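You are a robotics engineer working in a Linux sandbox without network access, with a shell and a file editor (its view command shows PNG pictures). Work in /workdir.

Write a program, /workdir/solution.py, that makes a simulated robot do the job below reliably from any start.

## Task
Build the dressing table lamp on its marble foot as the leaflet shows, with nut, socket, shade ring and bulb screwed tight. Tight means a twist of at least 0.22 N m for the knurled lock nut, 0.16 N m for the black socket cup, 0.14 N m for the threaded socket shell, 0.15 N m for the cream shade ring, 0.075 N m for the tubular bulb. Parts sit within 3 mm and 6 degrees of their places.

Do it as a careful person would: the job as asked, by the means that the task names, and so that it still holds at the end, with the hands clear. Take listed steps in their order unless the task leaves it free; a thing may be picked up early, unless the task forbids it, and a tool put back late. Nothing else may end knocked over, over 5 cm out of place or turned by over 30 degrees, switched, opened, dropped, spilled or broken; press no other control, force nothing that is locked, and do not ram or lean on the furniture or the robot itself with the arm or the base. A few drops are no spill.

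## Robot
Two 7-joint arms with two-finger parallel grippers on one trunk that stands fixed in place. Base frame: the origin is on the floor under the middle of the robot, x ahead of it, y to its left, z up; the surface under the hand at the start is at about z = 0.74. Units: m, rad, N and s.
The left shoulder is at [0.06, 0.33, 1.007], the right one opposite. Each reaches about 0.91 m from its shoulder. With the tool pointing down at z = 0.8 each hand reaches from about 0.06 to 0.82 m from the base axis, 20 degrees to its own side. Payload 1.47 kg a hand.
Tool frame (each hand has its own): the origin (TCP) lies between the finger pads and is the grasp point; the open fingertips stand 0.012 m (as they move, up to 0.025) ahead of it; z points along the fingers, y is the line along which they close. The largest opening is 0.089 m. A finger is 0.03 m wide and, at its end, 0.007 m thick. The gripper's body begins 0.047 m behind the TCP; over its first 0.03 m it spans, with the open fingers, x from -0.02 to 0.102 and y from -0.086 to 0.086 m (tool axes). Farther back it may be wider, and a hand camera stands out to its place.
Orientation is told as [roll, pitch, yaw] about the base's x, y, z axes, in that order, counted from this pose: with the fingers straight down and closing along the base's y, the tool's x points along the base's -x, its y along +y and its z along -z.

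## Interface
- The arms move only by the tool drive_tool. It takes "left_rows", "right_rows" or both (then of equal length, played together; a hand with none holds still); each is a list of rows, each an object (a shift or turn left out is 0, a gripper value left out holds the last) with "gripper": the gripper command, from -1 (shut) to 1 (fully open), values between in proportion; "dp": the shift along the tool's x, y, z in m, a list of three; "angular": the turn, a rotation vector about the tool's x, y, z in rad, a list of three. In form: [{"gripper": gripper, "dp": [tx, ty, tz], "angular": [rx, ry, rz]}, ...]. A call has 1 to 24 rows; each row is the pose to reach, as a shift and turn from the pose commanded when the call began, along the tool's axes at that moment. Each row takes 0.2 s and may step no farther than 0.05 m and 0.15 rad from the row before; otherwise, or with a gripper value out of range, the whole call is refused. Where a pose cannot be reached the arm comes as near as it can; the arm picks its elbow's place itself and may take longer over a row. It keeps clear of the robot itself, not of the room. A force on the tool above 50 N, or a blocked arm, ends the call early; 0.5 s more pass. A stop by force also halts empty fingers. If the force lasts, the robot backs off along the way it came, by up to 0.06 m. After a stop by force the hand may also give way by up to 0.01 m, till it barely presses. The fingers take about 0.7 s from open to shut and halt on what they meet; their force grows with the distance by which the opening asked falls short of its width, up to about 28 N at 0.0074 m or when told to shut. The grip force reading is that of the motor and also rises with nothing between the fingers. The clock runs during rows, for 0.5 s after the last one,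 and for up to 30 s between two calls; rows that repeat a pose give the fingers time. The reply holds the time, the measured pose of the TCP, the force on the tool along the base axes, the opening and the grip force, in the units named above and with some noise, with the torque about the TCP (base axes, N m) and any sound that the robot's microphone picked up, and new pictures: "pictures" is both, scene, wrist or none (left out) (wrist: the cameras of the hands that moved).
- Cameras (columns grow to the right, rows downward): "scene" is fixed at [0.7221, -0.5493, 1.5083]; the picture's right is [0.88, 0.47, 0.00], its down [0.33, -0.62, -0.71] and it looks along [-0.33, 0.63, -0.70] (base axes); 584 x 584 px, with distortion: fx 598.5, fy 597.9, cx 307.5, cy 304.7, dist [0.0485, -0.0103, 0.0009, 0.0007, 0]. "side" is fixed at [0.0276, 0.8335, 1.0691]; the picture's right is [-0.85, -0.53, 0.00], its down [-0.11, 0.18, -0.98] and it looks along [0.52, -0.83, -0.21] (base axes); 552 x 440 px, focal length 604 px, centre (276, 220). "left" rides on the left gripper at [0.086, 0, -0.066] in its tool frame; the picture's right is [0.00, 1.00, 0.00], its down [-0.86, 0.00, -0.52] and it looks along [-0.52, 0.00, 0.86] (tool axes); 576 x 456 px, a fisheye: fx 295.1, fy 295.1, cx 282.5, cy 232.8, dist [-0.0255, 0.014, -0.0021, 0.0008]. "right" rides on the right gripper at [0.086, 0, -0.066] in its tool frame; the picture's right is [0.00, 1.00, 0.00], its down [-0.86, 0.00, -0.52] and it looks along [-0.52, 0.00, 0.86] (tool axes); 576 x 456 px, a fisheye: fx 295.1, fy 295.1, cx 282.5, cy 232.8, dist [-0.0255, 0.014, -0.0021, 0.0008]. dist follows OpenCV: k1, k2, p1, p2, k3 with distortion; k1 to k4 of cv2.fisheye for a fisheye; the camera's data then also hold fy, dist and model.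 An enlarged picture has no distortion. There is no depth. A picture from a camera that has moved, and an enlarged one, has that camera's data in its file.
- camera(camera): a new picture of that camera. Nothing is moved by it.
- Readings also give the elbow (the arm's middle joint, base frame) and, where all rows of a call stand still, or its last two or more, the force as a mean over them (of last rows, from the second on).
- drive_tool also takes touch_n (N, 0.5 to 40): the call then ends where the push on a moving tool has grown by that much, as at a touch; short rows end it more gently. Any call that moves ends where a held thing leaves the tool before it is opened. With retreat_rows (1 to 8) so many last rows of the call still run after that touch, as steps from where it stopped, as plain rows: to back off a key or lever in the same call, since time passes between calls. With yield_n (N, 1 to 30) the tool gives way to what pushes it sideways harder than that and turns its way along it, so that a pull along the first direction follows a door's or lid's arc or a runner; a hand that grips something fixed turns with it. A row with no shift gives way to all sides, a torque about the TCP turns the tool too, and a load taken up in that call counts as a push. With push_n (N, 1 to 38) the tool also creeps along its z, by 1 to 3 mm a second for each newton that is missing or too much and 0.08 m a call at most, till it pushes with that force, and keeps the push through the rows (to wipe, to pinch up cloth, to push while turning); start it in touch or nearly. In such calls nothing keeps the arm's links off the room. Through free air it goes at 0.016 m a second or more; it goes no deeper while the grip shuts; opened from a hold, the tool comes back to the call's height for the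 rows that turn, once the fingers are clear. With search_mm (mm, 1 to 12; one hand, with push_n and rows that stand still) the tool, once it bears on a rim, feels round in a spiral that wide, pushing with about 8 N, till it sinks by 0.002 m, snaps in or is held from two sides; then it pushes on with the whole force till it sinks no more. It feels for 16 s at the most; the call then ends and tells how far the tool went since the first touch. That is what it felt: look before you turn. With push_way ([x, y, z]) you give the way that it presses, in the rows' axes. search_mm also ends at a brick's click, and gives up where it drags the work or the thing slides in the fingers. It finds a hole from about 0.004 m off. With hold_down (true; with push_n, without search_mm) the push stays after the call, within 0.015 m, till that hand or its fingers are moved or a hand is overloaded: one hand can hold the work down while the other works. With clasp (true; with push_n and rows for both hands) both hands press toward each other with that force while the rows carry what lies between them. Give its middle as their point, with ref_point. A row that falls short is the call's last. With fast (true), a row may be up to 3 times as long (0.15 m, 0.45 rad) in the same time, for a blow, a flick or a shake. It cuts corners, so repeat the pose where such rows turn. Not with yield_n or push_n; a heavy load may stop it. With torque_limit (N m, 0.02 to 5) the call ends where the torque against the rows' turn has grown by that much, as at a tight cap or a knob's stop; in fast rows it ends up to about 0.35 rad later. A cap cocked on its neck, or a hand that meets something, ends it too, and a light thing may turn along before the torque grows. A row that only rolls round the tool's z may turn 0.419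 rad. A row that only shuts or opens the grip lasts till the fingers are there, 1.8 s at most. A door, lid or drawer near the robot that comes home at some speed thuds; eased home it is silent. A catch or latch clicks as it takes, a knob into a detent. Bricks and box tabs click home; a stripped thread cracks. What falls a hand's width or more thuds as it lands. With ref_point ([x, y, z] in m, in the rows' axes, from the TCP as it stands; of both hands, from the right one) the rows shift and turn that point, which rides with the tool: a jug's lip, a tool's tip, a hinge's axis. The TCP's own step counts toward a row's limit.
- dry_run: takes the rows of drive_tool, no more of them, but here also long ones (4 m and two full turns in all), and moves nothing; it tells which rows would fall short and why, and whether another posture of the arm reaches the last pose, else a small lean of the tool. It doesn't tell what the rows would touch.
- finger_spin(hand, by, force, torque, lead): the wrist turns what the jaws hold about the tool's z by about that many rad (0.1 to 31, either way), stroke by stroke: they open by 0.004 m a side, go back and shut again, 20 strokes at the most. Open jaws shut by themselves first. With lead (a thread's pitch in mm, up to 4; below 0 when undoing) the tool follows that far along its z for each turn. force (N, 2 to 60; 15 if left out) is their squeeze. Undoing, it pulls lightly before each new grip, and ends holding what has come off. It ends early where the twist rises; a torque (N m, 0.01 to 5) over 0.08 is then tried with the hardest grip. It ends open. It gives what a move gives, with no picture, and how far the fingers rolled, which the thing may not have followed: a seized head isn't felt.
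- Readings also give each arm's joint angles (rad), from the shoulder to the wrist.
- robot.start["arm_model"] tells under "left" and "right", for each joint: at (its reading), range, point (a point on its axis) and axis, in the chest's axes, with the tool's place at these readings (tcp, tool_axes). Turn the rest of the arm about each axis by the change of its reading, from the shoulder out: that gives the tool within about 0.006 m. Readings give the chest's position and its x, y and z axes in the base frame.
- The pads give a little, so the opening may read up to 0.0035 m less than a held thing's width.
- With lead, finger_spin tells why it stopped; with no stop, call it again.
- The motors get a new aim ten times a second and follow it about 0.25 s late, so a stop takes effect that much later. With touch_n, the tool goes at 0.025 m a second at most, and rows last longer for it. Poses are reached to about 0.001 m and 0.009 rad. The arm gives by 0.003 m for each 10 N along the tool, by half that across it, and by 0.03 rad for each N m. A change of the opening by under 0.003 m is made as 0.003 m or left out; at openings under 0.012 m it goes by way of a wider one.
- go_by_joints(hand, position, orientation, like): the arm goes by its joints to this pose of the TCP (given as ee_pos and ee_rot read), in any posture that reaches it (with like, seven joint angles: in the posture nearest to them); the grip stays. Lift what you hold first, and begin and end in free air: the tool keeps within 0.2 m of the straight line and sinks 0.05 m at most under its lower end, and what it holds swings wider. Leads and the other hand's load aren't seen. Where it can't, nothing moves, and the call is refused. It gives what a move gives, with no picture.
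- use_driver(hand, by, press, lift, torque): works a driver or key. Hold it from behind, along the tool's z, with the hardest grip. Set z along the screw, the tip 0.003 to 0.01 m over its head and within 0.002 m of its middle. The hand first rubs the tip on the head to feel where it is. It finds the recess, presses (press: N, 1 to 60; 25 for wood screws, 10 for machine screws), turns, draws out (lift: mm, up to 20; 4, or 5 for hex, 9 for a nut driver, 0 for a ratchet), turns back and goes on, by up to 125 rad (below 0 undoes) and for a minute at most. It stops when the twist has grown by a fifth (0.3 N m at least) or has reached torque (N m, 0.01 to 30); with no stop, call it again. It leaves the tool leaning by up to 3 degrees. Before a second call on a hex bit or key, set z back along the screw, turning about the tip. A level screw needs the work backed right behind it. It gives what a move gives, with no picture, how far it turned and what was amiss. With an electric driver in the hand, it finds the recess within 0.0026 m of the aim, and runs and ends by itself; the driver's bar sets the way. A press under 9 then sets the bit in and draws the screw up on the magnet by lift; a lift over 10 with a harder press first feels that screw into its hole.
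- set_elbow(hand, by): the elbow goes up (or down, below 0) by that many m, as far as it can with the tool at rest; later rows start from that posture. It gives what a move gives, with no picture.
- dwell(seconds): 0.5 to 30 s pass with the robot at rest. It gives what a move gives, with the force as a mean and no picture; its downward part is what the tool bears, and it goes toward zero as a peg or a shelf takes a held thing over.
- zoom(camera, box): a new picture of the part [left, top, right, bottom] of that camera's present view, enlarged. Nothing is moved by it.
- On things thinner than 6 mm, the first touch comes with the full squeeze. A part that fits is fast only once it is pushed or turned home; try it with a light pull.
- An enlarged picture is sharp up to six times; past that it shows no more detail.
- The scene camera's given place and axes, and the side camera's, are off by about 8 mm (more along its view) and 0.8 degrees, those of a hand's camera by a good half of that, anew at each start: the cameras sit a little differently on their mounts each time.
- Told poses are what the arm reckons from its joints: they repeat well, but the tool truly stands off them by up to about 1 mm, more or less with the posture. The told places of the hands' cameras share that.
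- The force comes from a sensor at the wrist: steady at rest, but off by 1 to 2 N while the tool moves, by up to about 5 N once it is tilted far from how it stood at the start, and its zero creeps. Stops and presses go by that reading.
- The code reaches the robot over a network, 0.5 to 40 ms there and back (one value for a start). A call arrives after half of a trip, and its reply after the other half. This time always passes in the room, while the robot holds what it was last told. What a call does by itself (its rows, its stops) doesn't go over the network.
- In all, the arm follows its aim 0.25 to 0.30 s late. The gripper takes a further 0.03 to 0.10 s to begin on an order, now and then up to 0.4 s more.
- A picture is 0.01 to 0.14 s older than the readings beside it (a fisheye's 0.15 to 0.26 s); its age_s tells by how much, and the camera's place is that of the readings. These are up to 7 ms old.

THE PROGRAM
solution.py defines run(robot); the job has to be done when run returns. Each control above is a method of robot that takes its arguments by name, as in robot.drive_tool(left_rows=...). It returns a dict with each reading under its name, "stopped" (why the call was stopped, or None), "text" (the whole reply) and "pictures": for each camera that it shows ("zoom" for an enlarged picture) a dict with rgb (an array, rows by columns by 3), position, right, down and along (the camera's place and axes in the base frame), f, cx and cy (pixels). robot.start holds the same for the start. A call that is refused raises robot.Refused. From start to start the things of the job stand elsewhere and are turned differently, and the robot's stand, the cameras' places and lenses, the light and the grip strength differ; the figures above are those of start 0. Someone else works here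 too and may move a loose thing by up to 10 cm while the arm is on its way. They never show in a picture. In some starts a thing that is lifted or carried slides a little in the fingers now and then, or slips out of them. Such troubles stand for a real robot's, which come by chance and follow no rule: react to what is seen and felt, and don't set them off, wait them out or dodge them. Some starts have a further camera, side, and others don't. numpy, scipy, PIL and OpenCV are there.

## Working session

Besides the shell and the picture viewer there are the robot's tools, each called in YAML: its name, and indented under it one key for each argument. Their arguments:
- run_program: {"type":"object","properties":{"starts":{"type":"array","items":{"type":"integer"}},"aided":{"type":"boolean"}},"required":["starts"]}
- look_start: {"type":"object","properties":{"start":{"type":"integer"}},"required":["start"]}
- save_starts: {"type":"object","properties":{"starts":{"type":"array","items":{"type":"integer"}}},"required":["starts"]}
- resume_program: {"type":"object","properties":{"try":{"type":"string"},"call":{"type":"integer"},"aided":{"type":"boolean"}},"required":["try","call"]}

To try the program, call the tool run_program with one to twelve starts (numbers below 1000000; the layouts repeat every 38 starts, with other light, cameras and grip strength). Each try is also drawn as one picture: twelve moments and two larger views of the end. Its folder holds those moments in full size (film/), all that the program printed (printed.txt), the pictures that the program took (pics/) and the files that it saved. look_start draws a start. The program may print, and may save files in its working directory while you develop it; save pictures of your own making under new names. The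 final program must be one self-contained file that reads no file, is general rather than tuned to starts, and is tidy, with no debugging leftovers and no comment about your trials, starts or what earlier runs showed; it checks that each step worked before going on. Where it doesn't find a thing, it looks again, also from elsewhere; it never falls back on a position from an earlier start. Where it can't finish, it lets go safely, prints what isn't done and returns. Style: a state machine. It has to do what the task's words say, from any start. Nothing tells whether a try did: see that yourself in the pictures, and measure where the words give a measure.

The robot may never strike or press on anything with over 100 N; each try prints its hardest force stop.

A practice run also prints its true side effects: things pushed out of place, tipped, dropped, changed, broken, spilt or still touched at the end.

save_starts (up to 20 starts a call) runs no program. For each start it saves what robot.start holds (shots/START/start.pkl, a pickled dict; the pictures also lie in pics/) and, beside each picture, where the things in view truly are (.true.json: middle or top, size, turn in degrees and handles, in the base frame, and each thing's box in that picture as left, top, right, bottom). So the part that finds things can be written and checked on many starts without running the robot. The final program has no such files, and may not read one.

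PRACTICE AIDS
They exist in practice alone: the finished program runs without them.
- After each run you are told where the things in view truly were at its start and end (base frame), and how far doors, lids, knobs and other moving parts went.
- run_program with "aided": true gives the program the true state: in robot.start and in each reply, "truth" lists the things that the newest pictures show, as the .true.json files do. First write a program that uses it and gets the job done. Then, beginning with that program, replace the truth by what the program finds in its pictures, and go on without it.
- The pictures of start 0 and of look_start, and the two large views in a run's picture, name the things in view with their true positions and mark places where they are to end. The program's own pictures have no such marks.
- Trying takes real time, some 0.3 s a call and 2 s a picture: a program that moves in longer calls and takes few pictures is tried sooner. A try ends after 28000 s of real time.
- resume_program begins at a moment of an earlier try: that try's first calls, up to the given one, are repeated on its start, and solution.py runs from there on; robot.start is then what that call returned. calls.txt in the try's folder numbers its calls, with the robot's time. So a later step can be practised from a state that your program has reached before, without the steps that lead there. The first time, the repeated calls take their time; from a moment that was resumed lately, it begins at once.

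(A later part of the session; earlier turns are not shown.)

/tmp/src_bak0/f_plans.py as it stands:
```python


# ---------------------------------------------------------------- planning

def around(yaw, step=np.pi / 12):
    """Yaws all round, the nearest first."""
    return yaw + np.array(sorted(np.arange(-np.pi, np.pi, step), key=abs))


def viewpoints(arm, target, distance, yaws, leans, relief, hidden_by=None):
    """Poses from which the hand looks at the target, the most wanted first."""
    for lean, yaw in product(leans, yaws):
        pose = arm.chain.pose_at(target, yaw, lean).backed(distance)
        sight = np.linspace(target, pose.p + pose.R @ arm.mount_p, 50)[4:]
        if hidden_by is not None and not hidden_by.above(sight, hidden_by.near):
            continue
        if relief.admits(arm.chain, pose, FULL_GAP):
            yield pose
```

```bash
cd /workdir; cat src/c_sight.py src/c_tell.py src/e_bench.py
```

```text
# ---------------------------------------------------------------- the table seen from above

WOOD_HUE, MAT_HUE = np.array([0.11, -0.22]), np.array([-0.135, 0.06])
CELL = 0.002
CORNER = np.array([0.06, -0.72])
CELLS = CORNER + CELL * np.moveaxis(np.indices((470, 720)), 0, -1)


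def cell_of(points):
    cells = np.round((points[..., :2] - CORNER) / CELL).astype(int)
    return (np.clip(cells[..., 0], 0, CELLS.shape[0] - 1),
            np.clip(cells[..., 1], 0, CELLS.shape[1] - 1))


def disc(radius):
    width = 2 * round(radius / CELL) + 1
    return cv2.getStructuringElement(cv2.MORPH_ELLIPSE, (width, width))


def grown(mask, by):
    """The mask widened by that much, or narrowed if it is below zero."""
    if by < 0:
        return ~grown(~mask, -by)
    return cv2.distanceTransform((~mask).astype(np.uint8), cv2.DIST_L2, 5) * CELL <= by


def opened(mask, radius):
    """The parts of a mask in which there is room for a disc of that radius."""
    return grown(grown(mask, -radius), radius)


def patches(mask):
    """The connected patches of a mask, the largest first."""
    labels, n = ndimage.label(mask)
    sizes = np.bincount(labels.ravel())[1:]
    return [labels == i + 1 for i in np.argsort(-sizes)[:40]]


def filled(mask, outline=cv2.convexHull):
    """The area inside an outline drawn round the mask."""
    area = np.zeros(mask.shape, np.uint8)
    if mask.any():
        corners = outline(cv2.findNonZero(mask.astype(np.uint8)))
        cv2.fillConvexPoly(area, np.round(corners * 8.0).astype(np.int32), 1, shift=3)
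    return area > 0


def hue_of(tones):
    """How much redder and how much bluer than green: shade leaves that as it is."""
    return tones[..., [0, 2]] - tones[..., [1]]


def unlike(tones, ground):
    """Where the hue differs from that of the ground round about, or the brightness sharply."""
    looks = np.dstack([hue_of(tones), tones[..., 1]])
    weight = cv2.blur(ground.astype(np.float32), (41, 41))[..., None]
    usual = cv2.blur(looks * ground[..., None], (41, 41)) + 0.02 * np.median(looks[ground], axis=0)
    off = looks - usual / (weight + 0.02)
    sharp = cv2.morphologyEx(tones[..., 1], cv2.MORPH_GRADIENT, disc(0.003)) > 0.25
    return ((np.hypot(off[..., 0], off[..., 1]) > 0.085) | (off[..., 2] > 0.4)
            | (sharp & (np.abs(off[..., 2] + 0.03) > 0.27)))


class PlanView:
    """A wide picture laid on the table: where it shows mat, bare ground and other things."""

    def __init__(self, view):
        places = np.dstack([CELLS, np.full(CELLS.shape[:2], MAT_Z)])
        self.view, self.pixels = view, view.project(places).astype(np.float32)
        self.seen = view.shows(places)
        tones = cv2.remap(view.tones, self.pixels, None, cv2.INTER_LINEAR)
        hue, light = hue_of(tones), tones[..., 1]
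        warmth = hue[..., 0] - hue[..., 1]
        wood = self._like(hue, light, self.seen & (warmth > np.percentile(warmth[self.seen], 85) - 0.12))
        self.cast = np.median(hue[wood], axis=0) - WOOD_HUE
        mat = self._like(hue, light, np.linalg.norm(hue - self.cast - MAT_HUE, axis=2) < 0.06)
        self.mat = filled(opened(patches(opened(mat, 0.002))[0], 0.01))
        broad = [p for p in patches(grown(wood, -0.004)) if p.sum() * CELL ** 2 > 0.003]
        self.table = filled(self.mat | grown(np.any(broad, axis=0), 0.004))
        odd = np.where(self.mat, unlike(tones, mat & self.mat), unlike(tones, wood & ~self.mat))
        border = grown(self.mat, 0.007) & ~grown(self.mat, -0.003)
        odd &= self.seen & grown(self.table, -0.004) & ~border
        self.odd = opened(ndimage.binary_fill_holes(~opened(~odd, 0.006)), 0.004)
        self.bare = self.seen & self.table & ~self.odd

    def _like(self, hue, light, sample):
        """The cells that look like most of the sample, in light or half shade."""
        sample = sample & self.seen & (light > np.log(90))
        if sample.sum() * CELL ** 2 < 0.01:
            raise Trouble("the mat and the table are not in view")
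        return (self.seen & (np.linalg.norm(hue - np.median(hue[sample], axis=0), axis=2) < 0.11)
                & (np.abs(light - np.median(light[sample]) + 0.1) < 0.45))

    def covered(self, thing):
        """The cells that the thing hides in this picture."""
        mask = thing.cover(self.view).astype(np.uint8)
        return cv2.remap(mask, self.pixels, None, cv2.INTER_NEAREST) > 0


# ---------------------------------------------------------------- telling things apart

def axes_at(*tilts):
    """Directions about 15 degrees apart at these tilts (degrees)."""
    return [np.sin(tilt) * heading(yaw) + np.cos(tilt) * UP for tilt in np.radians(tilts)
            for yaw in np.linspace(0, 2 * np.pi, 1 + int(24 * np.sin(tilt)), endpoint=False)]


STANDING, ANY_WAY = [UP, -UP], axes_at(*range(0, 181, 15))
# Ranges, as middle and spread, of a material's hue and of its lightness against its surroundings.
GLARE = ((-0.01, -0.09, 0.95), (0.07, 0.12, 0.4))
COLOURS = {"brass": [((0.1, -0.42, 0.0), (0.17, 0.28, 2.0)), GLARE],
           "teal": [((-0.6, 0.02, 0.0), (0.35, 0.15, 2.0))],
           "walnut": [((0.15, -0.08, -0.4), (0.15, 0.12, 1.0))],
           "pink": [((0.2, 0.06, 0.2), (0.17, 0.09, 1.0))],
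           "steel": [((-0.04, 0.02, 0.2), (0.11, 0.1, 2.0))],
           "black": [((-0.03, 0.02, -0.6), (0.09, 0.09, 0.9))],
           "white": [((-0.01, -0.04, 0.25), (0.1, 0.11, 0.75))],
           "pearl": [((0.03, -0.11, 0.1), (0.13, 0.16, 0.7))],
           "amber": [((0.22, -0.37, -0.1), (0.16, 0.28, 1.0))],
           "beech": [((0.06, -0.19, 0.3), (0.09, 0.09, 1.0))]}


@lru_cache(maxsize=None)
def sketch(shape, slant, distance):
    eye = distance * np.array([np.sin(slant), 0, np.cos(slant)])
    return shape.edges(eye, max(0.002, shape.size / 12))


def resting(thing, eye, level):
    """The thing, slid along the line of sight till its lowest point is at that level."""
    sight = (eye - thing.p) / (eye - thing.p)[2]
    return thing.moved(sight * (level - thing.points[:, 2].min()))


def unsteadiness(thing, ground):
    """How deep it sinks into the ground, and how far its middle lies outside what it rests on."""
    points = thing.points
    levels = [ground[cell_of(points + 0.006 * heading(yaw))] for yaw in np.arange(4) * np.pi / 2]
    sunk = max(0.0, np.max(np.min(levels, axis=0) - points[:, 2]))
    gaps = points[:, 2] - np.max(levels, axis=0)
    support = cv2.convexHull(np.float32(1000 * points[gaps < max(gaps.min(), 0) + 0.002, :2]))
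    outside = -cv2.pointPolygonTest(support, (1000 * thing.p[:2]).tolist(), True) / 1000
    return sunk + max(0.0, gaps.min()) + max(0.0, outside)


class Search:
    """Slides sketches of shapes over a picture's edges, up to span from a point."""

    PIXEL = 0.0009
    WAYS = 8

    def __init__(self, view, point, span, size):
        self.eye, self.point = view.p, point
        self.far = np.linalg.norm(point - view.p)
        self.axes = frame_about(unit(point - view.p))
        self.span, self.size = int(span / self.PIXEL), int(1.3 * size / self.PIXEL)
        half = self.span + self.size
        grid = (np.moveaxis(np.indices((4 * half + 1,) * 2), 0, -1) / 2 - half) * self.PIXEL
        tones = cv2.remap(view.tones, view.project(point + grid @ self.axes[:, :2].T).astype(
            np.float32), None, cv2.INTER_LINEAR, borderMode=cv2.BORDER_REPLICATE)
        du, dv = np.gradient(cv2.GaussianBlur(tones, (0, 0), 0.8), axis=(0, 1))
        maps = []
        for way in np.arange(self.WAYS) * np.pi / self.WAYS:
            across = np.sum((dv * np.cos(way) - du * np.sin(way)) ** 2, axis=2)
            along = np.sum((du * np.cos(way) + dv * np.sin(way)) ** 2, axis=2)
            strength = (across / (across + 0.04 ** 2 + 4 * along)).astype(np.float32)
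            maps.append(cv2.GaussianBlur(strength, (0, 0), 1.5)[::2, ::2])
        self.windows = np.lib.stride_tricks.sliding_window_view(
            np.array(maps), (2 * self.span + 1,) * 2, axis=(1, 2))

    def place(self, shape, axis, level):
        """Where the shape fits best, with its axis that way and resting at that level."""
        back = -self.axes[:, 2]
        R = frame_about(axis, back)
        rise = level - np.min(shape.points @ R[2]) - self.point[2]
        far = self.far - rise / back[2]
        slant = np.arccos(np.clip(axis @ back, -1, 1))
        places, directions, outer = sketch(shape, round(slant * 16) / 16,
                                           1.25 ** round(np.log(far) / np.log(1.25)))
        places, directions = (v @ R.T @ self.axes for v in (places, directions))
        at = places[:, :2] / (far + places[:, 2:]) * self.far / self.PIXEL
        u, v = np.clip(np.round(at).astype(int) + self.size, 0, 2 * self.size).T
        way = np.round(np.arctan2(directions[:, 1], directions[:, 0]) * self.WAYS / np.pi)
        weight = np.where(outer, 1, 0.5).astype(np.float32)
        scores = np.tensordot(weight / weight.sum(), self.windows[way.astype(int) % self.WAYS, u, v], 1)
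        shift = (np.array(np.unravel_index(scores.argmax(), scores.shape)) - self.span) * self.PIXEL
        p = self.eye + self.axes @ np.r_[shift, self.far] * far / self.far
        return Thing(shape, p, R, float(scores.max()))


def best_spin(thing, views, others=()):
    """The thing, turned about its axis so that its square fits best."""
    if thing.shape.square is None:
        return thing
    spins = [thing.moved(0, thing.R[:, 2] * angle) for angle in np.radians(np.arange(0, 90, 6))]
    return max(spins, key=lambda spin: sum(EdgeTrace(spin, view, 0.0015, others).match()
                                           for view in views))


def refine(thing, view, level, others=()):
    """Fits a thing to one picture, on the footing that it rests at that level."""
    sight = frame_about(unit(view.p - thing.p))
    for reach in (0.004, 0.002):
        thing = resting(thing, view.p, level)
        if reach < 0.004:
            thing = best_spin(thing, [view], others)
        slack = (0.02, 0.02, 0.0002) + ((1e-5,) * 3 if thing.is_flat else (0.3,) * 3)
        thing = fit(thing, [view], reach, slack, sight, others)
        if thing.is_flat:
            thing = thing.aligned(UP * np.sign(thing.R[2, 2]))
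    return thing


def off_colour(thing, view):
    """By how many spreads its colour in the picture lies outside the ranges of its material."""
    sight = frame_about(unit(thing.p - view.p))
    across = np.linspace(-1, 1, 21) * thing.shape.size
    behind = thing.p + np.array(list(product(across, across, across[-1:]))) @ sight.T
    tones = cv2.remap(view.tones, view.project(behind)[None].astype(np.float32), None,
                      cv2.INTER_LINEAR, borderMode=cv2.BORDER_REPLICATE)[0]
    on = thing.blocks(behind, view.p)
    if on.all() or not on.any():
        return 1.0
    seen = np.r_[np.median(hue_of(tones[on]), axis=0) - view.cast,
                 np.median(tones[on, 1]) - np.median(tones[~on, 1])]
    return max(0.0, min(np.linalg.norm((seen - middle) / spread) - 1
                        for middle, spread in COLOURS[thing.shape.colour]))


def doubt(thing, view, ground):
    """What speaks against a thing whose edges fit; a plain disc or oblong fits much else."""
    is_low, facing = thing.shape.height < 0.02, abs(thing.axis @ unit(view.p - thing.p))
    is_plain = facing > 0.96 if thing.shape is BULB else is_low and facing < 0.15
    return (0.25 * off_colour(thing, view) + min(0.2, 25 * unsteadiness(thing, ground))
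            + 0.08 * (is_low and thing.tilt > 1.2) + 0.25 * is_plain)


def recognise(view, point, shapes, axes, ground, others=(), span=0.03):
    """The likeliest of these shapes near the point, each with its axis along one of the axes."""
    search = Search(view, point, span, max(shape.size for shape in shapes))
    guesses = []
    for shape in shapes:
        placed = [search.place(shape, axis, ground[cell_of(point)]) for axis in axes
                  if axis[2] > -0.01 or not shape.symmetric]
        guesses += sorted(placed, key=lambda thing: -thing.match)[:5]
    guesses.sort(key=lambda thing: 0.1 * off_colour(thing, view) - thing.match)
    found = [refine(guess, view, level, others) for guess in guesses[:4 + len(axes) // 25]
             for level in np.unique(ground[cell_of(guess.p + 1.5 * (guess.points - guess.p))])]
    for thing in found:
        thing.match -= doubt(thing, view, ground)
    return sorted(found, key=lambda thing: -thing.match)


# ---------------------------------------------------------------- what stands where

SURE = 0.6


class Relief:
    """The heights that a hand has to keep above; things count as wider by the margin."""

    def __init__(self, ground, heights, margin):
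        self.close = np.maximum(cv2.dilate(ground, disc(0.002)), cv2.dilate(heights, disc(margin)))
        self.near = cv2.dilate(self.close, disc(0.006)) + 0.003
        self.far = cv2.dilate(self.near, np.ones((19, 19), np.uint8)) + 0.018
        self.over_all = np.maximum(self.far, MAT_Z + CHIMNEY.height + 0.012)
        self.arm_room = cv2.dilate(self.near, np.ones((45, 45), np.uint8)) + 0.05

    @staticmethod
    def above(points, heights):
        return bool(np.all(points[:, 2] > heights[cell_of(points)]))

    def clears(self, pose, gap):
        """Whether the hand fits there, and so may come straight down to there."""
        fingers, rest = hand_points(round(gap, 3))
        R = pose.R
        return (self.above(pose.p + fingers @ R.T, self.close)
                and self.above(pose.p + rest @ R.T, self.near))

    def clears_arm(self, chain, q, shoulder_room=0.22):
        p, R, joints, _ = chain.forward(q)
        links = np.linspace([joints[3], joints[4], joints[6]],
                            [joints[4], joints[6], p - 0.19 * R[:, 2]], 6).reshape(-1, 3)
        other_shoulder = chain.shoulder[:2] * (1, -1)
        return (np.linalg.norm(links[:, :2] - other_shoulder, axis=1).min() > shoulder_room
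                and self.above(links, self.arm_room))

    def passes(self, chain, q, points, care):
        """Whether these points of the tool's frame have room to swing by.

        With care of 1 so must the arm; with 2 they also pass over any part not known of.
        """
        p, R, _, _ = chain.forward(q)
        return (self.above(p + points @ R.T, self.over_all if care > 1 else self.far)
                and (care < 1 or self.clears_arm(chain, q, 0.2)))

    def admits(self, chain, pose, gap, most_strain=np.inf):
        """Whether the arm reaches the pose and has room there."""
        q = chain.solve(pose) if self.clears(pose, gap) else None
        return q is not None and strain(q) < most_strain and self.clears_arm(chain, q)


class Bench:
    """The table with its mat, the loose things, and the lamp from its foot upwards."""

    def __init__(self, shoulders):
        self.shoulders = shoulders
        self.things, self.lamp, self.rejected = [], [], []
        self.mat_seen, self.mat, self.table, self.bare, self.bulky = np.zeros(
            (5, *CELLS.shape[:2]), bool)

    def take_in(self, plan):
        self.mat_seen |= plan.mat
        self.mat = filled(self.mat_seen, lambda cells: cv2.boxPoints(cv2.minAreaRect(cells)))
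        self.table |= plan.table
        self.bare |= plan.bare
        clutter = self.table & ~self.bare & ~self.mat
        self.bulky = clutter & grown(grown(clutter, -0.035), 0.04)

    def missing(self, expected, least_match=0.0):
        """Those of the expected shapes whose place is not known."""
        left = list(expected)
        for thing in self.things:
            if thing.shape in left and thing.match > least_match:
                left.remove(thing.shape)
        return left

    def apart_from(self, thing):
        return [other for other in self.things if not other.overlaps(thing)]

    def reject(self, thing):
        self.things.remove(thing)
        self.rejected.append(thing)

    def unlikeliness(self, thing):
        """It counts against a find to lie far from the mat, or to have been rejected before."""
        times = sum(old.shape is thing.shape and old.overlaps(thing) for old in self.rejected)
        return 0.07 * (times + (not grown(self.mat, 0.12)[cell_of(thing.p)]))

    def forget_moved(self, plan):
        """Drops the near things in whose place the picture shows bare ground."""
        def is_gone(thing):
            cells = plan.covered(thing)
            return (np.linalg.norm((thing.p - plan.view.p)[:2]) < 0.35 and cells.any()
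                    and plan.bare[cells].mean() > 0.8)

        self.things = [thing for thing in self.things if not is_gone(thing)]

    def accounted_for(self, plan):
        """The cells of known things, and of whatever is too big to be a part."""
        too_big = grown(opened(~plan.bare, 0.04), 0.004)
        return np.any([too_big, *map(plan.covered, self.things + self.lamp)], axis=0)

    def spots_to_look_at(self, plan):
        """Cells in the patches that no known thing accounts for, each with a point over it."""
        patchy = plan.odd & ~grown(self.accounted_for(plan), 0.004) & grown(self.mat, 0.25)
        depth = cv2.distanceTransform(patchy.astype(np.uint8), cv2.DIST_L2, 5) * CELL
        while depth.max() > 0.005:
            cell = np.unravel_index(depth.argmax(), depth.shape)
            depth[np.linalg.norm(CELLS - CELLS[cell], axis=2) < 0.035] = 0
            sight = plan.view.p - np.r_[CELLS[cell], MAT_Z]
            yield cell, np.r_[CELLS[cell], MAT_Z] + 0.012 * sight / sight[2]

    def identify(self, plan, zoom, expected):
        """Looks closely at the plan view's patches for the shapes that are missing or in doubt."""
        doubtful = [thing for thing in self.things if thing.match <= SURE]
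        self.things = [thing for thing in self.things if thing.match > SURE]
        to_beat = {thing.shape: thing.match for thing in doubtful}
        spots = [(cell, point, zoom(point, 0.075)) for cell, point
                 in islice(self.spots_to_look_at(plan), 30 if self.missing(expected) else 0)]
        for axes, least in ((STANDING, 0.67), (ANY_WAY, 0.5)):
            shapes = list(dict.fromkeys(self.missing(expected)))
            taken = self.accounted_for(plan)
            found = [thing for cell, point, view in spots if shapes and not taken[cell]
                     for thing in recognise(view, point, shapes, axes, self.ground,
                                            self.things + self.lamp)]
            for thing in found:
                thing.match -= self.unlikeliness(thing)
            for thing in sorted(found, key=lambda thing: -thing.match - 2 * thing.shape.size):
                cells = plan.covered(thing)
                if (thing.match > max(least, to_beat.get(thing.shape, 0))
                        and thing.shape in self.missing(expected)
                        and cells.sum() < 2 * (cells & ~taken).sum()
                        and cells.sum() < 3 * (cells & plan.odd).sum()):
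                    self.things.append(thing)
                    taken |= cells
        for thing in doubtful:
            if thing.shape in self.missing(expected) and self.apart_from(thing) == self.things:
                self.things.append(thing)

    @property
    def ground(self):
        """The levels on which loose things can rest."""
        ground = np.where(self.mat, MAT_Z, TABLE_Z).astype(np.float32)
        ground[np.linalg.norm(CELLS - self.foot.p[:2], axis=2) < 0.068] = FOOT_Z
        return ground

    @property
    def foot(self):
        return self.lamp[0]

    def place_lamp(self, foot):
        self.lamp = [foot] + [part.moved(foot.p - self.foot.p) for part in self.lamp[1:]]

    def on_lamp(self, height):
        return np.r_[self.foot.p[:2], height]

    @property
    def lamp_top(self):
        return max(thing.points[:, 2].max() for thing in self.lamp)

    def free_spots(self, relief, shape):
        """Places on the mat with room for the shape, the roomiest first."""
        room = cv2.distanceTransform((relief.close < MAT_Z + 0.001).astype(np.uint8), cv2.DIST_L2, 5)
        room = room * CELL * grown(self.mat, -shape.size - 0.012)
        for _ in range(10):
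            cell = np.unravel_index(room.argmax(), room.shape)
            if room[cell] > shape.size + 0.01:
                yield np.r_[CELLS[cell], MAT_Z]
            room[np.linalg.norm(CELLS - CELLS[cell], axis=2) < 0.07] = 0

    def heights(self, without=()):
        """Bulky things count as slopes that rise away from the robot, as the leaflet does."""
        slope = np.minimum(1.5 * CELL * np.cumsum(self.bulky, axis=0), 0.27)
        heights = (TABLE_Z + np.where(self.bulky, 0.008 + slope, 0)).astype(np.float32)
        pieces = [piece for thing in self.things + self.lamp if thing not in without
                  for piece in thing.pieces]
        for piece in sorted(pieces, key=lambda piece: piece[:, 2].max()):
            corners = np.round((piece[:, 1::-1] - CORNER[::-1]) / CELL * 8).astype(np.int32)
            cv2.fillConvexPoly(heights, cv2.convexHull(corners), piece[:, 2].max(), shift=3)
        for shoulder in self.shoulders:
            heights[np.linalg.norm(CELLS - shoulder[:2], axis=2) < 0.08] = shoulder[2] + 0.06
        return heights

    def relief(self, without=(), margin=0.004):
        return Relief(self.ground, self.heights(without), margin)
```

```bash
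cd /workdir; cat src/d_arm.py src/g_look.py
```

```text
# ---------------------------------------------------------------- the arms

def hand_boxes(gap):
    """Corners of boxes round the gripper: first four for the fingers, last two for the camera."""
    side, tip = 500 * gap, 1000 * tip_reach(gap)
    finger = np.array([[(-15, 0, -38), (15, 7, 0)], [(-11, 0, -45), (11, 13, -10)],
                       [(-12, 0, -60), (12, 27, -36)], [(-10, 0, -90), (10, 48, -56)]])
    fingers = [(box + [0, side, tip]) * [1, sign, 1] for box in finger for sign in (1, -1)]
    body = [[(-22, -52, -80), (30, 52, -45)], [(-58, -52, -180), (38, 52, -80)],
            [(30, -8, -125), (80, 8, -92)], [(76, -14, -95), (104, 14, -65)]]
    return np.sort(np.concatenate([fingers, body]), axis=1) / 1000


@lru_cache(maxsize=None)
def hand_points(gap):
    """Points on the fingers' ends, and on the rest of the gripper, in the tool's frame."""
    def skin(boxes, spacing):
        points = []
        for low, high in boxes:
            lines = [np.linspace(a, b, int((b - a) / spacing) + 2) for a, b in zip(low, high)]
            grid = np.stack(np.meshgrid(*lines), axis=-1).reshape(-1, 3)
            points.append(grid[((grid == low) | (grid == high)).any(axis=1)])
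        return np.vstack(points)

    boxes = hand_boxes(gap)
    return skin(boxes[:4], 0.005), skin(boxes[4:], 0.015)


@dataclass
class Hand:
    """A gripper as it stood for a picture."""
    p: np.ndarray
    R: np.ndarray
    gap: float

    def blocks(self, points, eye):
        eye, way = (eye - self.p) @ self.R, (points - eye) @ self.R + 1e-9
        hidden = np.zeros(len(points), bool)
        for low, high in hand_boxes(self.gap)[:-2]:
            a, b = (low - 0.0015 - eye) / way, (high + 0.0015 - eye) / way
            enters, leaves = np.minimum(a, b).max(axis=1), np.maximum(a, b).min(axis=1)
            hidden |= (enters < leaves) & (enters > 0) & (enters < 0.9)
        return hidden


class Kinematics:
    """An arm's chain, to tell in advance what it reaches in an easy posture."""

    def __init__(self, model, chest):
        self.at = np.array(model["at"])
        self.limits = np.array(model["range"])
        self.points = np.array(model["point"]) + chest
        self.axes = unit(model["axis"])
        self.tcp = np.array(model["tcp"]) + chest
        self.tool = Rotation.from_matrix(np.array(model["tool_axes"]).T).as_matrix()
        self.shoulder = self.points[0]
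        self.sense = np.sign(self.axes[0, 2])

    def forward(self, q):
        R, t, points, axes = np.eye(3), np.zeros(3), [], []
        for point, axis, angle in zip(self.points, self.axes, q - self.at):
            points.append(R @ point + t)
            axes.append(R @ axis)
            step = turn(axis * angle)
            t, R = t + R @ (point - step @ point), R @ step
        return R @ self.tcp + t, R @ self.tool, np.array(points), np.array(axes)

    def bearing(self, p):
        return np.arctan2(p[1] - self.shoulder[1], p[0] - self.shoulder[0])

    def pose_at(self, p, yaw, lean=0.0, roll=0.0):
        """The pose with that yaw, by whole turns, which leaves the wrist nearest to its middle."""
        middle = self.bearing(p) + np.pi
        return Pose(p, middle + wrap(yaw - middle), lean, roll)

    def solve(self, pose, margin=0.12):
        """Joint angles for the pose with the elbow up, or None if near a limit."""
        R, bearing = pose.R, self.bearing(pose.p)
        q = np.array([self.sense * bearing, 0.3, 0, 1.8, 0, 1.0,
                      self.sense * (bearing + np.pi - pose.yaw)])
        low, high = self.limits[:, 0] + margin, self.limits[:, 1] - margin
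        low[3] = 0.62
        for i in range(30):
            q = np.clip(q, low, high)
            p_now, R_now, points, axes = self.forward(q)
            miss = np.r_[pose.p - p_now, 0.3 * cv2.Rodrigues(R @ R_now.T)[0].ravel()]
            if i > 5 and np.linalg.norm(miss) < 5e-4:
                return q
            jac = np.vstack([np.cross(axes, p_now - points).T, 0.3 * axes.T])
            inverse = jac.T @ np.linalg.inv(jac @ jac.T + 1e-4 * np.eye(6))
            step = inverse @ miss
            if i < 20:
                step -= (np.eye(7) - inverse @ jac)[:, 2] * 0.5 * q[2]
            q = q + step * min(1.0, 0.4 / (np.abs(step).max() + 1e-9))
        return None


def strain(q):
    """How near a posture is to a stretched or folded arm, or to a straight or wound-up wrist."""
    return np.maximum([1.1 - q[3], q[3] - 2.55, 0.45 - abs(q[5]), abs(q[6]) - 2.7], 0).sum()


class Arm:
    """One arm with its gripper and hand camera."""

    def __init__(self, robot, side, readings):
        self.robot, self.side, self.readings = robot, side, readings
        self.chain = Kinematics(robot.start["arm_model"][side], robot.start["chest position"])
        self.lens = {k: v for k, v in robot.start["pictures"][side].items() if k != "rgb"}
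        self.mount_error = np.zeros(6)
        self.cast = 0.0
        self.load = self.commanded = None
        self.outwards = np.sign(self.chain.shoulder[1])
        self.home = self.chain.pose_at(np.array([0.3, 0.52 * self.outwards, 1.1]), np.pi)
        told = View(self.lens, self.mount_error)
        self.mount_p, self.mount_R = self.R.T @ (told.p - self.p), self.R.T @ told.R

    def call(self, control, **arguments):
        try:
            reply = getattr(self.robot, control)(**arguments)
        except self.robot.Refused as refusal:
            raise Refusal(f"{control} was refused: {refusal}") from None
        self.readings.update(reply)
        if reply.get("stopped"):
            self.commanded = None
        if self.load and not self.is_holding:
            raise Trouble(f"the {self.load.shape.name} has slipped out of the fingers")
        return reply

    def read(self, name):
        return np.array(self.readings[f"{self.side}_{name}"], float)

    @property
    def p(self):
        return self.read("ee_pos")

    @property
    def R(self):
        return Rotation.from_euler("xyz", self.read("ee_rot")).as_matrix() @ TOOL_DOWN

    @property
    def gap(self):
        return float(self.read("finger_gap"))

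    @property
    def pose(self):
        yaw, lean, roll = attitude_of(self.R)
        wound = (self.chain.bearing(self.p) + np.pi
                 - self.chain.sense * self.read("joint angles")[6])
        return Pose(self.p, wound + wrap(yaw - wound), lean, roll)

    @property
    def is_home(self):
        return np.linalg.norm(self.p - self.home.p) < 0.02

    @property
    def is_holding(self):
        return bool(self.load) and self.gap > 0.004

    @property
    def aim(self):
        """The commanded pose, from which rows count; the measured one where it is not known."""
        return self.commanded or self.pose

    def drive(self, rows, **options):
        return self.call("drive_tool", **{f"{self.side}_rows": rows}, **options)

    def move(self, goal, step=0.04, **options):
        """Goes straight to the goal. Returns whether a touch that was asked for stopped it."""
        start = self.aim
        angle = np.abs(goal.attitude - start.attitude).sum()
        n = int(max(np.linalg.norm(goal.p - start.p) / step, angle / 0.125)) + 1
        path = [start.towards(goal, (i + 1) / n) for i in range(n)]
        if "touch_n" not in options:
            path += [goal] * 2
        for first in range(0, len(path), 24):
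            p, R, poses = self.aim.p, self.aim.R, path[first:first + 24]
            rows = [{"dp": (R.T @ (way.p - p)).tolist(), "angular": turn_between(R, way.R).tolist()}
                    for way in poses]
            self.commanded = None
            stopped = self.drive(rows, **options)["stopped"]
            if stopped and "as much as was asked" in stopped:
                way = goal.p - start.p
                self.commanded = start.towards(goal, (self.p - start.p) @ way / (way @ way + 1e-12))
                return True
            if stopped:
                raise Trouble(stopped)
            self.commanded = poses[-1]
        if np.linalg.norm(goal.p - self.p) > (0.015 if options else 0.006):
            self.commanded = None
            raise Trouble(f"the {self.side} arm fell short")
        return False

    def set_gap(self, gap):
        self.drive([{"gripper": 2 * min(gap / FULL_GAP, 1.0) - 1}])

    def swing(self, pose):
        """Goes to the pose by the joints, into the easy posture."""
        q = self.chain.solve(pose)
        if q is None:
            raise Trouble(f"the {self.side} arm does not reach there")
        self.commanded = None
        self._swing(pose.p, pose.R, q, splits=2)
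        self.commanded = pose

    def spin(self, **arguments):
        self.commanded = None
        return self.call("finger_spin", hand=self.side, **arguments)

    def _swing(self, p, R, q, splits):
        angles = Rotation.from_matrix(R @ TOOL_DOWN).as_euler("xyz")
        try:
            stopped = self.call("go_by_joints", hand=self.side, position=p.tolist(),
                                orientation=angles.tolist(), like=q.tolist())["stopped"]
        except Refusal:
            if not splits:
                raise
            halfway = (self.read("joint angles") + q) / 2
            self._swing(*self.chain.forward(halfway)[:2], halfway, splits - 1)
            self._swing(p, R, q, splits - 1)
        else:
            if stopped:
                raise Trouble(stopped)

    def travel(self, goal, relief, gap=None):
        """Goes up, over and down to the goal; the fingers take the gap before coming down."""
        start = self.pose
        if (np.linalg.norm((goal.p - start.p)[:2]) > 0.01
                or np.abs(goal.attitude - start.attitude).max() > 0.1):
            routers = (Router(self, relief, max(gap or 0, self.gap), care) for care in (2, 1, 0))
            first, *rest = next(filter(None, (router.route(goal) for router in routers)), [None])
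            if first is None:
                raise Trouble(f"there is no free way for the {self.side} arm")
            if first.p[2] > self.p[2] + 0.005:
                self.move(first)
            for pose in rest:
                self.swing(pose)
        if gap and abs(gap - self.gap) > 0.002:
            self.set_gap(gap)
        self.move(goal)

    def camera_at(self, p, R):
        """The hand camera as it stands with the tool at p, R, without a picture."""
        axes = R @ self.mount_R
        lens = dict(self.lens, position=p + R @ self.mount_p,
                    right=axes[:, 0], down=axes[:, 1], along=axes[:, 2])
        return View(lens, self.mount_error)

    def view(self, picture):
        return View(picture, self.mount_error, Hand(self.p, self.R, self.gap), self.cast)

    def plan_view(self):
        plan = PlanView(self.view(self.call("camera", camera=self.side)["pictures"][self.side]))
        self.cast = plan.cast
        return plan

    def zoom(self, centre, radius):
        """An enlarged picture of the ball of that radius about centre."""
        camera = self.camera_at(self.p, self.R)
        across = frame_about(unit(centre - camera.p))
        around = np.linspace(0, 2 * np.pi, 12, endpoint=False)
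        rim = centre + radius * np.stack([np.cos(around), np.sin(around)], 1) @ across[:, :2].T
        pixels = camera.project(rim)
        size = np.array(self.robot.start["pictures"][self.side]["rgb"].shape[1::-1])
        low = np.clip(pixels.min(0), 0, size - 24).astype(int)
        high = np.clip(pixels.max(0), low + 24, size).astype(int)
        reply = self.call("zoom", camera=self.side, box=[*low.tolist(), *high.tolist()])
        return self.view(reply["pictures"]["zoom"])


class Router:
    """Finds an arm's way over the relief, with the fingers at that gap and that much care."""

    def __init__(self, arm, relief, gap, care):
        self.chain, self.relief, self.care = arm.chain, relief, care
        self.start, self.joints = arm.pose, arm.read("joint angles")
        self.points = np.vstack([*hand_points(round(gap, 3)),
                                 *([arm.load.points] if arm.load else [])])

    def is_free(self, a, b):
        way = np.linspace(a, b, int(np.abs(a - b).max() / 0.04) + 2)
        return all(self.relief.passes(self.chain, q, self.points, self.care) for q in way)

    def at_ease(self, pose, reach=0.45, aside=0.0):
        """A pose in that one's direction from the shoulder, tool down and wrist unwound."""
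        bearing = self.chain.bearing(pose.p) + aside
        return Pose(self.chain.shoulder + reach * heading(bearing), bearing + np.pi)

    def solved(self, poses):
        pairs = ((pose, self.chain.solve(pose)) for pose in poses)
        return [(pose, q) for pose, q in pairs if q is not None]

    def free(self, postures):
        return [(pose, q) for pose, q in postures if self.is_free(q, q)]

    def over(self, pose):
        return self.solved(pose.shifted(UP * rise) for rise in np.arange(0, 0.36, 0.025))

    def ways_out(self):
        """Postures over the start, drawn towards ease if need be, with the elbow as it stands."""
        for share in (0, 0.1, 0.25):
            column = self.over(self.start.towards(self.at_ease(self.start), share))
            drift = self.joints - column[0][1] if column else 0
            column = self.free((pose, q + drift * (np.abs(drift).max() > 0.5)) for pose, q in column)
            if column:
                return column
        return []

    def waypoints(self, pose):
        """Poses round about this one, by way of which the arm may get to it or away from it."""
        for reach, aside, height in product((0.36, 0.5), np.linspace(-0.8, 0.8, 5), (1.0, 1.18)):
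            easy = self.at_ease(pose, reach, aside)
            between = replace(pose, yaw=pose.yaw + aside).towards(easy, 0.4)
            yield replace(between, p=np.r_[easy.p[:2], height])

    def joined(self, ends, vias):
        for via, q in vias:
            end = next((pose for pose, at in ends if self.is_free(at, q)), None)
            if end:
                yield end, via, q

    def route(self, goal):
        """Poses over the start, on the way and over the goal, as low as leaves room, if any."""
        first, last = self.ways_out(), self.free(self.over(goal))
        if not first or not last:
            return None
        for (a, qa), (b, qb) in sorted(product(first, last), key=lambda pair: (
                max(pair[0][0].p[2], pair[1][0].p[2]), -min(pair[0][0].p[2], pair[1][0].p[2]))):
            if self.is_free(qa, qb):
                return [a, b]

        def length(detour):
            return np.abs(np.diff([self.joints, detour[0][2], detour[1][2], last[0][1]], 1, 0)).sum()

        vias = self.free(self.solved([*self.waypoints(self.start), *self.waypoints(goal)]))
        detours = product(self.joined(first, vias), self.joined(last, vias))
        for (a, out, qa), (b, back, qb) in sorted(detours, key=length):
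            if self.is_free(qa, qb):
                return [a, out, b] if out is back else [a, out, back, b]
        return None


# ---------------------------------------------------------------- looking closely

def foot_in(view, point):
    """The foot near the point on the mat, as this one picture shows it."""
    foot = Search(view, point + UP * FOOT.height / 2, 0.04, FOOT.size).place(FOOT, UP, MAT_Z)
    foot = resting(foot, view.p, MAT_Z)
    sight = unit(view.p - foot.p)
    return max((fit(foot.moved(sight * by), [view], slack=(0.02,) * 3 + (1e-5,) * 3)
                for by in (-0.012, 0, 0.012)), key=lambda thing: thing.match)


def fit_mount(arm, foot, views):
    """Fits the camera's place on its mount to views of the foot from all round."""
    height = UP * (MAT_Z + FOOT.height / 2)
    seen = [foot_in(view, foot.p - UP * FOOT.height / 2).p - height for view in views]
    slopes = np.vstack([np.hstack([np.eye(3)[:, :2], -view.R]) for view in views])
    x = np.linalg.lstsq(slopes, np.concatenate(seen), rcond=None)[0]
    arm.mount_error[:3] += x[2:]
    for view in views:
        view.correct(arm.mount_error)
    foot = Thing(FOOT, height + np.r_[x[:2], 0])
    for reach in (0.004, 0.002):
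        foot = fit(foot, views, reach, (0.02, 0.02) + (1e-5,) * 4, mount_error=arm.mount_error)
    return foot


def examine(arm, thing, bench):
    """What really lies where the thing is thought to be, if anything."""
    view = arm.zoom(thing.p, thing.shape.size + 0.022)
    others = bench.apart_from(thing) + bench.lamp
    alike = {step.shape for step in LEAFLET} | set(STANDS)
    found = (recognise(view, thing.p, [thing.shape], ANY_WAY, bench.ground, others, 0.015)
             + recognise(view, thing.p, alike, STANDING, bench.ground, others, 0.015))
    best = max(found, key=lambda seen: seen.match + 0.04 * seen.is_flat
               + 0.08 * (seen.shape is thing.shape))
    return best if best.match > 0.45 else None


def search_foot(arm, shape, bench):
    """The thing of that shape that lies on the lamp's foot, as a list of one or none."""
    points = [bench.on_lamp(FOOT_Z + 0.01) + 0.042 * heading(yaw) for yaw in around(0, np.pi / 3)]
    found = [thing for point in points for thing in recognise(
        arm.zoom(point, shape.size + 0.035), point, [shape], ANY_WAY, bench.ground, bench.lamp)]
    return sorted((thing for thing in found if thing.match > 0.55
                   and 0.015 < np.linalg.norm((thing.p - bench.foot.p)[:2]) < 0.075),
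                  key=lambda thing: -thing.match)[:1]


def slips(thing, view, pose):
    """The likeliest places to which a thing has slid and swung between the pads."""
    pads = pose.p + pose.R[:, 2] * (tip_reach(thing.shape.width) - 0.012)
    places = []
    for pivot in np.linspace(-1.2, 1.2, 17):
        swung = thing.moved(0, pose.R[:, 1] * pivot)
        axis, aside = swung.R[:, 2], np.cross(pose.R[:, 1], swung.R[:, 2])
        places += [replace(swung, p=pads + along * axis + across * aside) for along, across in product(
            np.linspace(-0.55, 0.55, 11) * thing.shape.height, np.linspace(-0.014, 0.014, 5))]
    return sorted(places, key=lambda place: -EdgeTrace(place, view, 0.005).match(0.002))[:12]


def measure_load(arm):
    """Where the held thing sits in the hand: about where it was taken, unless it has slid."""
    pose = arm.pose
    expected = arm.load.carried(pose)
    view = arm.zoom(expected.p, expected.shape.size + 0.012)
    expected = best_spin(fit(expected, [view], 0.002, (0.002, 0.001, 0.0002) + (0.002,) * 3, pose.R),
                         [view])
    spin = pose.R.T @ expected.axis * 0.1
    firm = fit(expected, [view], 0.002, np.r_[0.003, 0.001, 0.0002, np.abs(spin) + 0.002], pose.R)
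    slid = [expected.moved(-UP * sag, pose.R[:, 1] * pivot)
            for sag, pivot in product((0, 0.004, 0.008), (-0.12, 0, 0.12))]
    if firm.match < 0.45:
        slid += slips(expected, view, pose)
    loose = max((fit(thing, [view], 0.004, (0.01, 0.001, 0.01, 0.1, 0.3, 0.3), pose.R)
                 for thing in slid), key=lambda thing: thing.match)
    best = loose if loose.match > max(firm.match + 0.06, 0.4) else firm
    if best.shape.symmetric and best.R[:, 2] @ pose.R[:, 2] > 0.3:
        best = best.moved(0, best.R[:, 0] * np.pi)
    return best.seen_from(pose)


def measure_lamp(arm, thing, lamp):
    """Where a part of the lamp is, on the footing that it stands level at its height."""
    view = arm.zoom(thing.p, thing.shape.size + 0.012)
    others = [other for other in lamp[1:] if other.shape is not thing.shape]
    others += [arm.load.carried(arm.pose)] if arm.load else []
    slack = (0.005, 0.005, 1e-5, 1e-5, 1e-5, 0.1)
    ahead = unit((thing.p - view.p) * (1, 1, 0))
    fits = [fit(thing.moved(by * ahead), [view], reach, slack, others=others)
            for by, reach in ((0, 0.004), (0, 0.002), (-0.002, 0.002), (0.002, 0.002))]
    thing = best_spin(max(fits, key=lambda seen: seen.match), [view], others)
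    return fit(thing, [view], 0.002, slack, others=others)
```

```bash
cd /workdir; cat src/f_plans.py
```

```text
# ---------------------------------------------------------------- planning

LEAST_LEAN, MOST_LEAN = -1.25, 0.7
MOUNT_LEANS = (0.0, 0.3, -0.3, 0.55, -0.55, 0.64)
SET_DOWN_LEANS = (0.0, 0.25, -0.25, 0.5, -0.5, 0.38, -0.75, -1.0, -1.1, -1.2)
HOVER = 0.04


@dataclass(frozen=True)
class Leeway:
    """The margin round other things, the fingers' spare opening, and the arm's greatest strain."""
    margin: float
    opening: float
    strain: float = np.inf


AMPLE, FAIR, TIGHT = Leeway(0.007, 0.016, 0.2), Leeway(0.004, 0.012), Leeway(0.002, 0.008)


def around(yaw, step=np.pi / 12):
    """Yaws all round, the nearest first."""
    return yaw + np.array(sorted(np.arange(-np.pi, np.pi, step), key=abs))


def nearest_first(arms, p):
    return sorted(arms, key=lambda arm: np.linalg.norm(p - arm.chain.shoulder))


def viewpoints(arm, target, distance, yaws, leans, relief):
    """Poses from which the hand looks at the target, the most wanted first."""
    for lean, yaw in product(leans, yaws):
        pose = arm.chain.pose_at(target, yaw, lean).backed(distance)
        if relief.admits(arm.chain, pose, FULL_GAP):
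            yield pose


def uprighting(load):
    """The tool's lean and roll at which a thing, given in the tool's frame, stands upright."""
    return -np.arcsin(load.R[0, 2]), np.arctan2(load.R[1, 2], -load.R[2, 2])


def resting_leans(load):
    """The tool's leans at which its load can be let go: standing, or else lying."""
    leans = wrap(np.array([0, np.pi / 2, -np.pi / 2]) - np.arctan2(load.R[0, 2], -load.R[2, 2]))
    possible = np.clip(leans, LEAST_LEAN, MOST_LEAN)
    return possible[np.abs(possible - leans) < max(load.shape.settles + 0.05, 0.15)]


def carrying(arm, load, middle, *attitude):
    """The tool's pose that has the middle of its load at that place."""
    pose = arm.chain.pose_at(middle, *attitude)
    return pose.shifted(-pose.R @ load.p)


def square_yaws(load, socket, near):
    """The yaws that line a held square peg up with its socket, the nearest first."""
    peg = tool_frame(0, *uprighting(load)) @ load.R[:, 0]
    yaw = np.arctan2(socket.R[1, 0], socket.R[0, 0]) - np.arctan2(peg[1], peg[0])
    return around(near + wrap(yaw - near, np.pi / 2), np.pi / 2)


def above(pose, thing):
    """The pose, raised till the fingertips are well over the thing."""
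    tips = pose.p + fingertips(thing.shape.width) @ pose.R.T
    return pose.shifted(UP * max(0.03, thing.points[:, 2].max() + 0.018 - tips[:, 2].min()))


def landed(pose, load):
    """The pose, lowered till the load or else the fingertips are down on the mat."""
    tips = pose.p + fingertips(load.shape.width) @ pose.R.T
    lowest = min(load.carried(pose).points[:, 2].min(), tips[:, 2].min() - 0.0008)
    return pose.shifted(UP * (MAT_Z - lowest))


def let_go(thing):
    """How a thing that is let go on the mat comes to rest."""
    if thing.tilt < max(thing.shape.settles + 0.15, 0.8):
        thing = thing.aligned(UP)
    return replace(thing, shape=thing.shape.kind).moved(UP * (MAT_Z - thing.points[:, 2].min()))


def fingertips(gap):
    side = gap / 2 + 0.007
    return np.array(list(product((-0.015, 0.015), (-side, side), [tip_reach(gap)])))


def tips_over_underside(load):
    return np.min((fingertips(load.shape.width) - load.p) @ load.R[:, 2]) + load.shape.height / 2


def firmness(load):
    """How far within the pads the best stretch of a held thing's band lies."""
    low, high = load.shape.band
    band = load.p + np.arange(low, high + 1e-4, 0.001)[:, None] * load.R[:, 2]
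    inside = np.minimum(0.015 - np.abs(band[:, 0]), tip_reach(load.shape.width) - band[:, 2])
    inside = np.sort(np.clip(inside, 0, 0.008))
    return inside[-10:].mean() + 0.1 * inside.mean() - 0.02 * abs(band[:, 0].mean())


@lru_cache(maxsize=None)
def holds(shape, upright):
    """Ways to hold a shape that stands upright at that lean of the tool, the firmest first."""
    R, boxes = tool_frame(0, upright).T, hand_boxes(shape.width + 0.002)[:-3]

    def has_room(load):
        points = load.points[:, None] - 0.001 * UP
        return not np.all((points > boxes[:, 0]) & (points < boxes[:, 1]), axis=2).any()

    def hold(x, depth):
        load = Thing(shape, (x, 0, tip_reach(shape.width) - depth) - shape.band.mean() * R[:, 2], R)
        return load.moved(R[:, 2] * wrap(tips_over_underside(load), 0.0005))

    loads = [hold(x, depth) for x in np.linspace(-0.01, 0.01, 21)
             for depth in np.arange(-0.002, 0.014, 0.0005)]
    return [load for load in sorted(loads, key=firmness, reverse=True)
            if firmness(load) > 0.0006 and has_room(load)]


def suits(step, load, slack=0.0):
    """Whether a hand that holds the part like this keeps off the lamp and its rod."""
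    axis, shape = load.R[:, 2], load.shape
    underside = load.p - axis * shape.height / 2
    rod = np.linspace(underside, underside + max(FOOT.height - 0.003 - step.seat, 0) * axis, 60)
    low, high = hand_boxes(shape.width)[8:].transpose(1, 0, 2)
    room = np.linalg.norm(rod[:, None] - np.clip(rod[:, None], low, high), axis=2).min()
    return tips_over_underside(load) > step.tips - 0.0001 - slack and room > 0.0065 - slack


@lru_cache(maxsize=None)
def holds_to_mount(step):
    """Leans, the firmest first, each with the holds that suit the step and are firm enough."""
    found = {lean: [load for load in holds(step.shape, lean) if suits(step, load)]
             for lean in MOUNT_LEANS}
    best = {lean: firmness(loads[0]) for lean, loads in found.items() if loads}
    return {lean: [load for load in found[lean] if firmness(load) > 0.45 * max(best.values())]
            for lean in sorted(best, key=lambda lean: -round(best[lean], 3))}


@lru_cache(maxsize=None)
def holds_to_set_down(shape, lean, slant):
    """The holds in which the shape, at that slant, meets the ground before the fingers do."""
    up = tool_frame(0, lean)[2]
    return [load for load in holds(shape, lean + slant)
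            if (fingertips(shape.width) @ up).min() > (load.points @ up).min() + 0.0009]


def attitudes(thing, upright, yaw):
    """Ways to turn the tool to the thing for holds with that upright lean, the handiest first."""
    ends = [thing.axis, -thing.axis] if thing.shape.symmetric else [thing.axis]
    frames = [frame_about(end, heading(yaw) if thing.is_flat else UP) for end in ends]
    found = [attitude_of(frame @ tool_frame(spin, upright)) for frame in frames for spin in around(0)]
    return sorted((way for way in found if LEAST_LEAN < way[1] < MOST_LEAN and abs(way[2]) < 0.65),
                  key=lambda way: awkwardness(way, yaw))


def awkwardness(attitude, yaw):
    return 0.5 * abs(wrap(attitude[0] - yaw)) + abs(attitude[1]) + 2 * abs(attitude[2])


@dataclass
class Grasp:
    """How an arm takes a thing, and where it sets it down if it cannot go straight to the lamp."""
    arm: Arm
    pose: Pose
    load: Thing
    opening: float
    set_down: Pose = None


class Planner:
    """Finds ways to bring one thing to its place on the lamp, other than the shunned grasps."""

    def __init__(self, bench, arms, step, thing=None, leeway=FAIR, shunned=()):
        self.bench, self.arms, self.step, self.shunned = bench, arms, step, shunned
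        self.spare, self.most_strain = leeway.opening, leeway.strain
        self.relief = bench.relief([thing], leeway.margin)
        self.round_lamp = bench.relief([thing, *bench.lamp], leeway.margin)
        self.rise = bench.lamp_top + HOVER + step.shape.height / 2 - step.rest

    def seat_poses(self, arm, load, yaws):
        """Poses in which the arm has its load on the lamp, each with the strain of hovering over."""
        for yaw in yaws:
            pose = carrying(arm, load, self.bench.on_lamp(self.step.rest), yaw, *uprighting(load))
            if self.round_lamp.admits(arm.chain, pose, load.shape.width + self.spare):
                q = arm.chain.solve(pose.shifted(UP * self.rise))
                if q is not None and strain(q) < self.most_strain:
                    yield pose, strain(q)

    def grasp(self, arm, thing, attitude, loads):
        """The firmest of these holds that the hand has room for, if any."""
        R, opening = tool_frame(*attitude), thing.shape.width + self.spare
        if any(old.arm is arm and np.linalg.norm(turn_between(old.pose.R, R)) < 0.5
               for old in self.shunned):
            return None
        places = thing.p - np.reshape([load.p for load in loads], (-1, 3)) @ R.T
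        tips = places[:, None] + fingertips(thing.shape.width) @ R.T
        free = np.all(tips[..., 2] > self.relief.close[cell_of(tips)] + 0.0005, axis=1)
        for i in np.flatnonzero(free)[:100:14]:
            pose = carrying(arm, loads[i], thing.p, *attitude)
            if self.relief.clears(pose, opening):
                return Grasp(arm, pose, loads[i], opening)
        return None

    def reaches(self, arm, pose, load):
        return (self.relief.admits(arm.chain, pose, load.shape.width + self.spare, self.most_strain)
                and arm.chain.solve(above(pose, load.carried(pose))) is not None)

    def to_lamp(self, thing):
        """A grasp that takes it straight to the lamp: if it stands, or would not stand set down."""
        if not (thing.is_flat and thing.tilt < 1 or thing.shape is BULB):
            return None
        for (upright, loads), arm in product(holds_to_mount(self.step).items(),
                                             nearest_first(self.arms, thing.p)):
            for attitude in attitudes(thing, upright, arm.pose.yaw) if loads else []:
                grasp = self.grasp(arm, thing, attitude, loads)
                if grasp and self.reaches(arm, grasp.pose, grasp.load):
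                    if any(self.seat_poses(arm, grasp.load, around(attitude[0], np.pi / 6))):
                        return grasp
                    break
        return None

    def shifting_grasps(self, thing, slants):
        """Grasps from which it can be set down at one of these slants, each with the lean for it."""
        options = []
        for rank, arm in enumerate(nearest_first(self.arms, thing.p)):
            for lean, slant in product(SET_DOWN_LEANS, slants):
                loads = holds_to_set_down(thing.shape, lean, slant)
                for attitude in attitudes(thing, lean + slant, arm.pose.yaw) if loads else []:
                    grasp = self.grasp(arm, thing, attitude, loads)
                    if grasp:
                        cost = (rank + abs(lean) + 2.5 * abs(slant) + awkwardness(attitude, arm.pose.yaw)
                                - 1000 * min(firmness(grasp.load), 0.0045))
                        options.append((cost, grasp, lean))
        for _, grasp, lean in sorted(options, key=lambda option: option[0]):
            if self.reaches(grasp.arm, grasp.pose, grasp.load):
                yield grasp, lean

    def set_down_pose(self, arm, load, lean):
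        """Where to put the load down at that lean, so that it can be taken on from there."""
        for spot in self.bench.free_spots(self.relief, load.shape):
            for yaw in around(arm.chain.bearing(spot) + np.pi, np.pi / 6):
                pose = landed(carrying(arm, load, spot, yaw, lean), load)
                if self.reaches(arm, pose, load):
                    placed = let_go(load.carried(pose))
                    if self.to_lamp(placed) or (not placed.is_flat
                                                and any(self.shifting_grasps(placed, [0.0]))):
                        return pose
                    break
        return None

    def to_mat(self, thing, slants):
        """A grasp that takes it to a free spot on the mat."""
        for grasp, lean in islice(self.shifting_grasps(thing, slants), 6):
            grasp.set_down = self.set_down_pose(grasp.arm, grasp.load, lean)
            if grasp.set_down:
                return grasp
        return None

    def to_stand(self, thing):
        """A grasp that stands it up, or leaves it at a slant from which it settles."""
        return self.to_mat(thing, np.unique(thing.shape.settles * np.array([-1, -0.6, 0, 0.6, 1])))

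    def to_lie(self, thing):
        """A grasp that lays it down where there is room to stand it up."""
        return self.to_mat(thing, (np.pi / 2, -np.pi / 2)) if thing.tilt > 1 else None


def plan_grasp(bench, arms, step, thing, shunned):
    """The most direct way with room to spare; a tight one only as a last resort."""
    ways, grips = (Planner.to_lamp, Planner.to_stand, Planner.to_lie), [thing]
    if thing.tilt > 2 and thing.shape.regripped:
        grips.append(replace(thing, shape=thing.shape.regripped))
    for leeways in ((AMPLE, FAIR), (TIGHT,)):
        planners = [Planner(bench, arms, step, thing, leeway, shunned) for leeway in leeways]
        for way, gripped, planner in product(ways, grips, planners):
            grasp = way(planner, gripped)
            if grasp:
                return grasp
    return None
```

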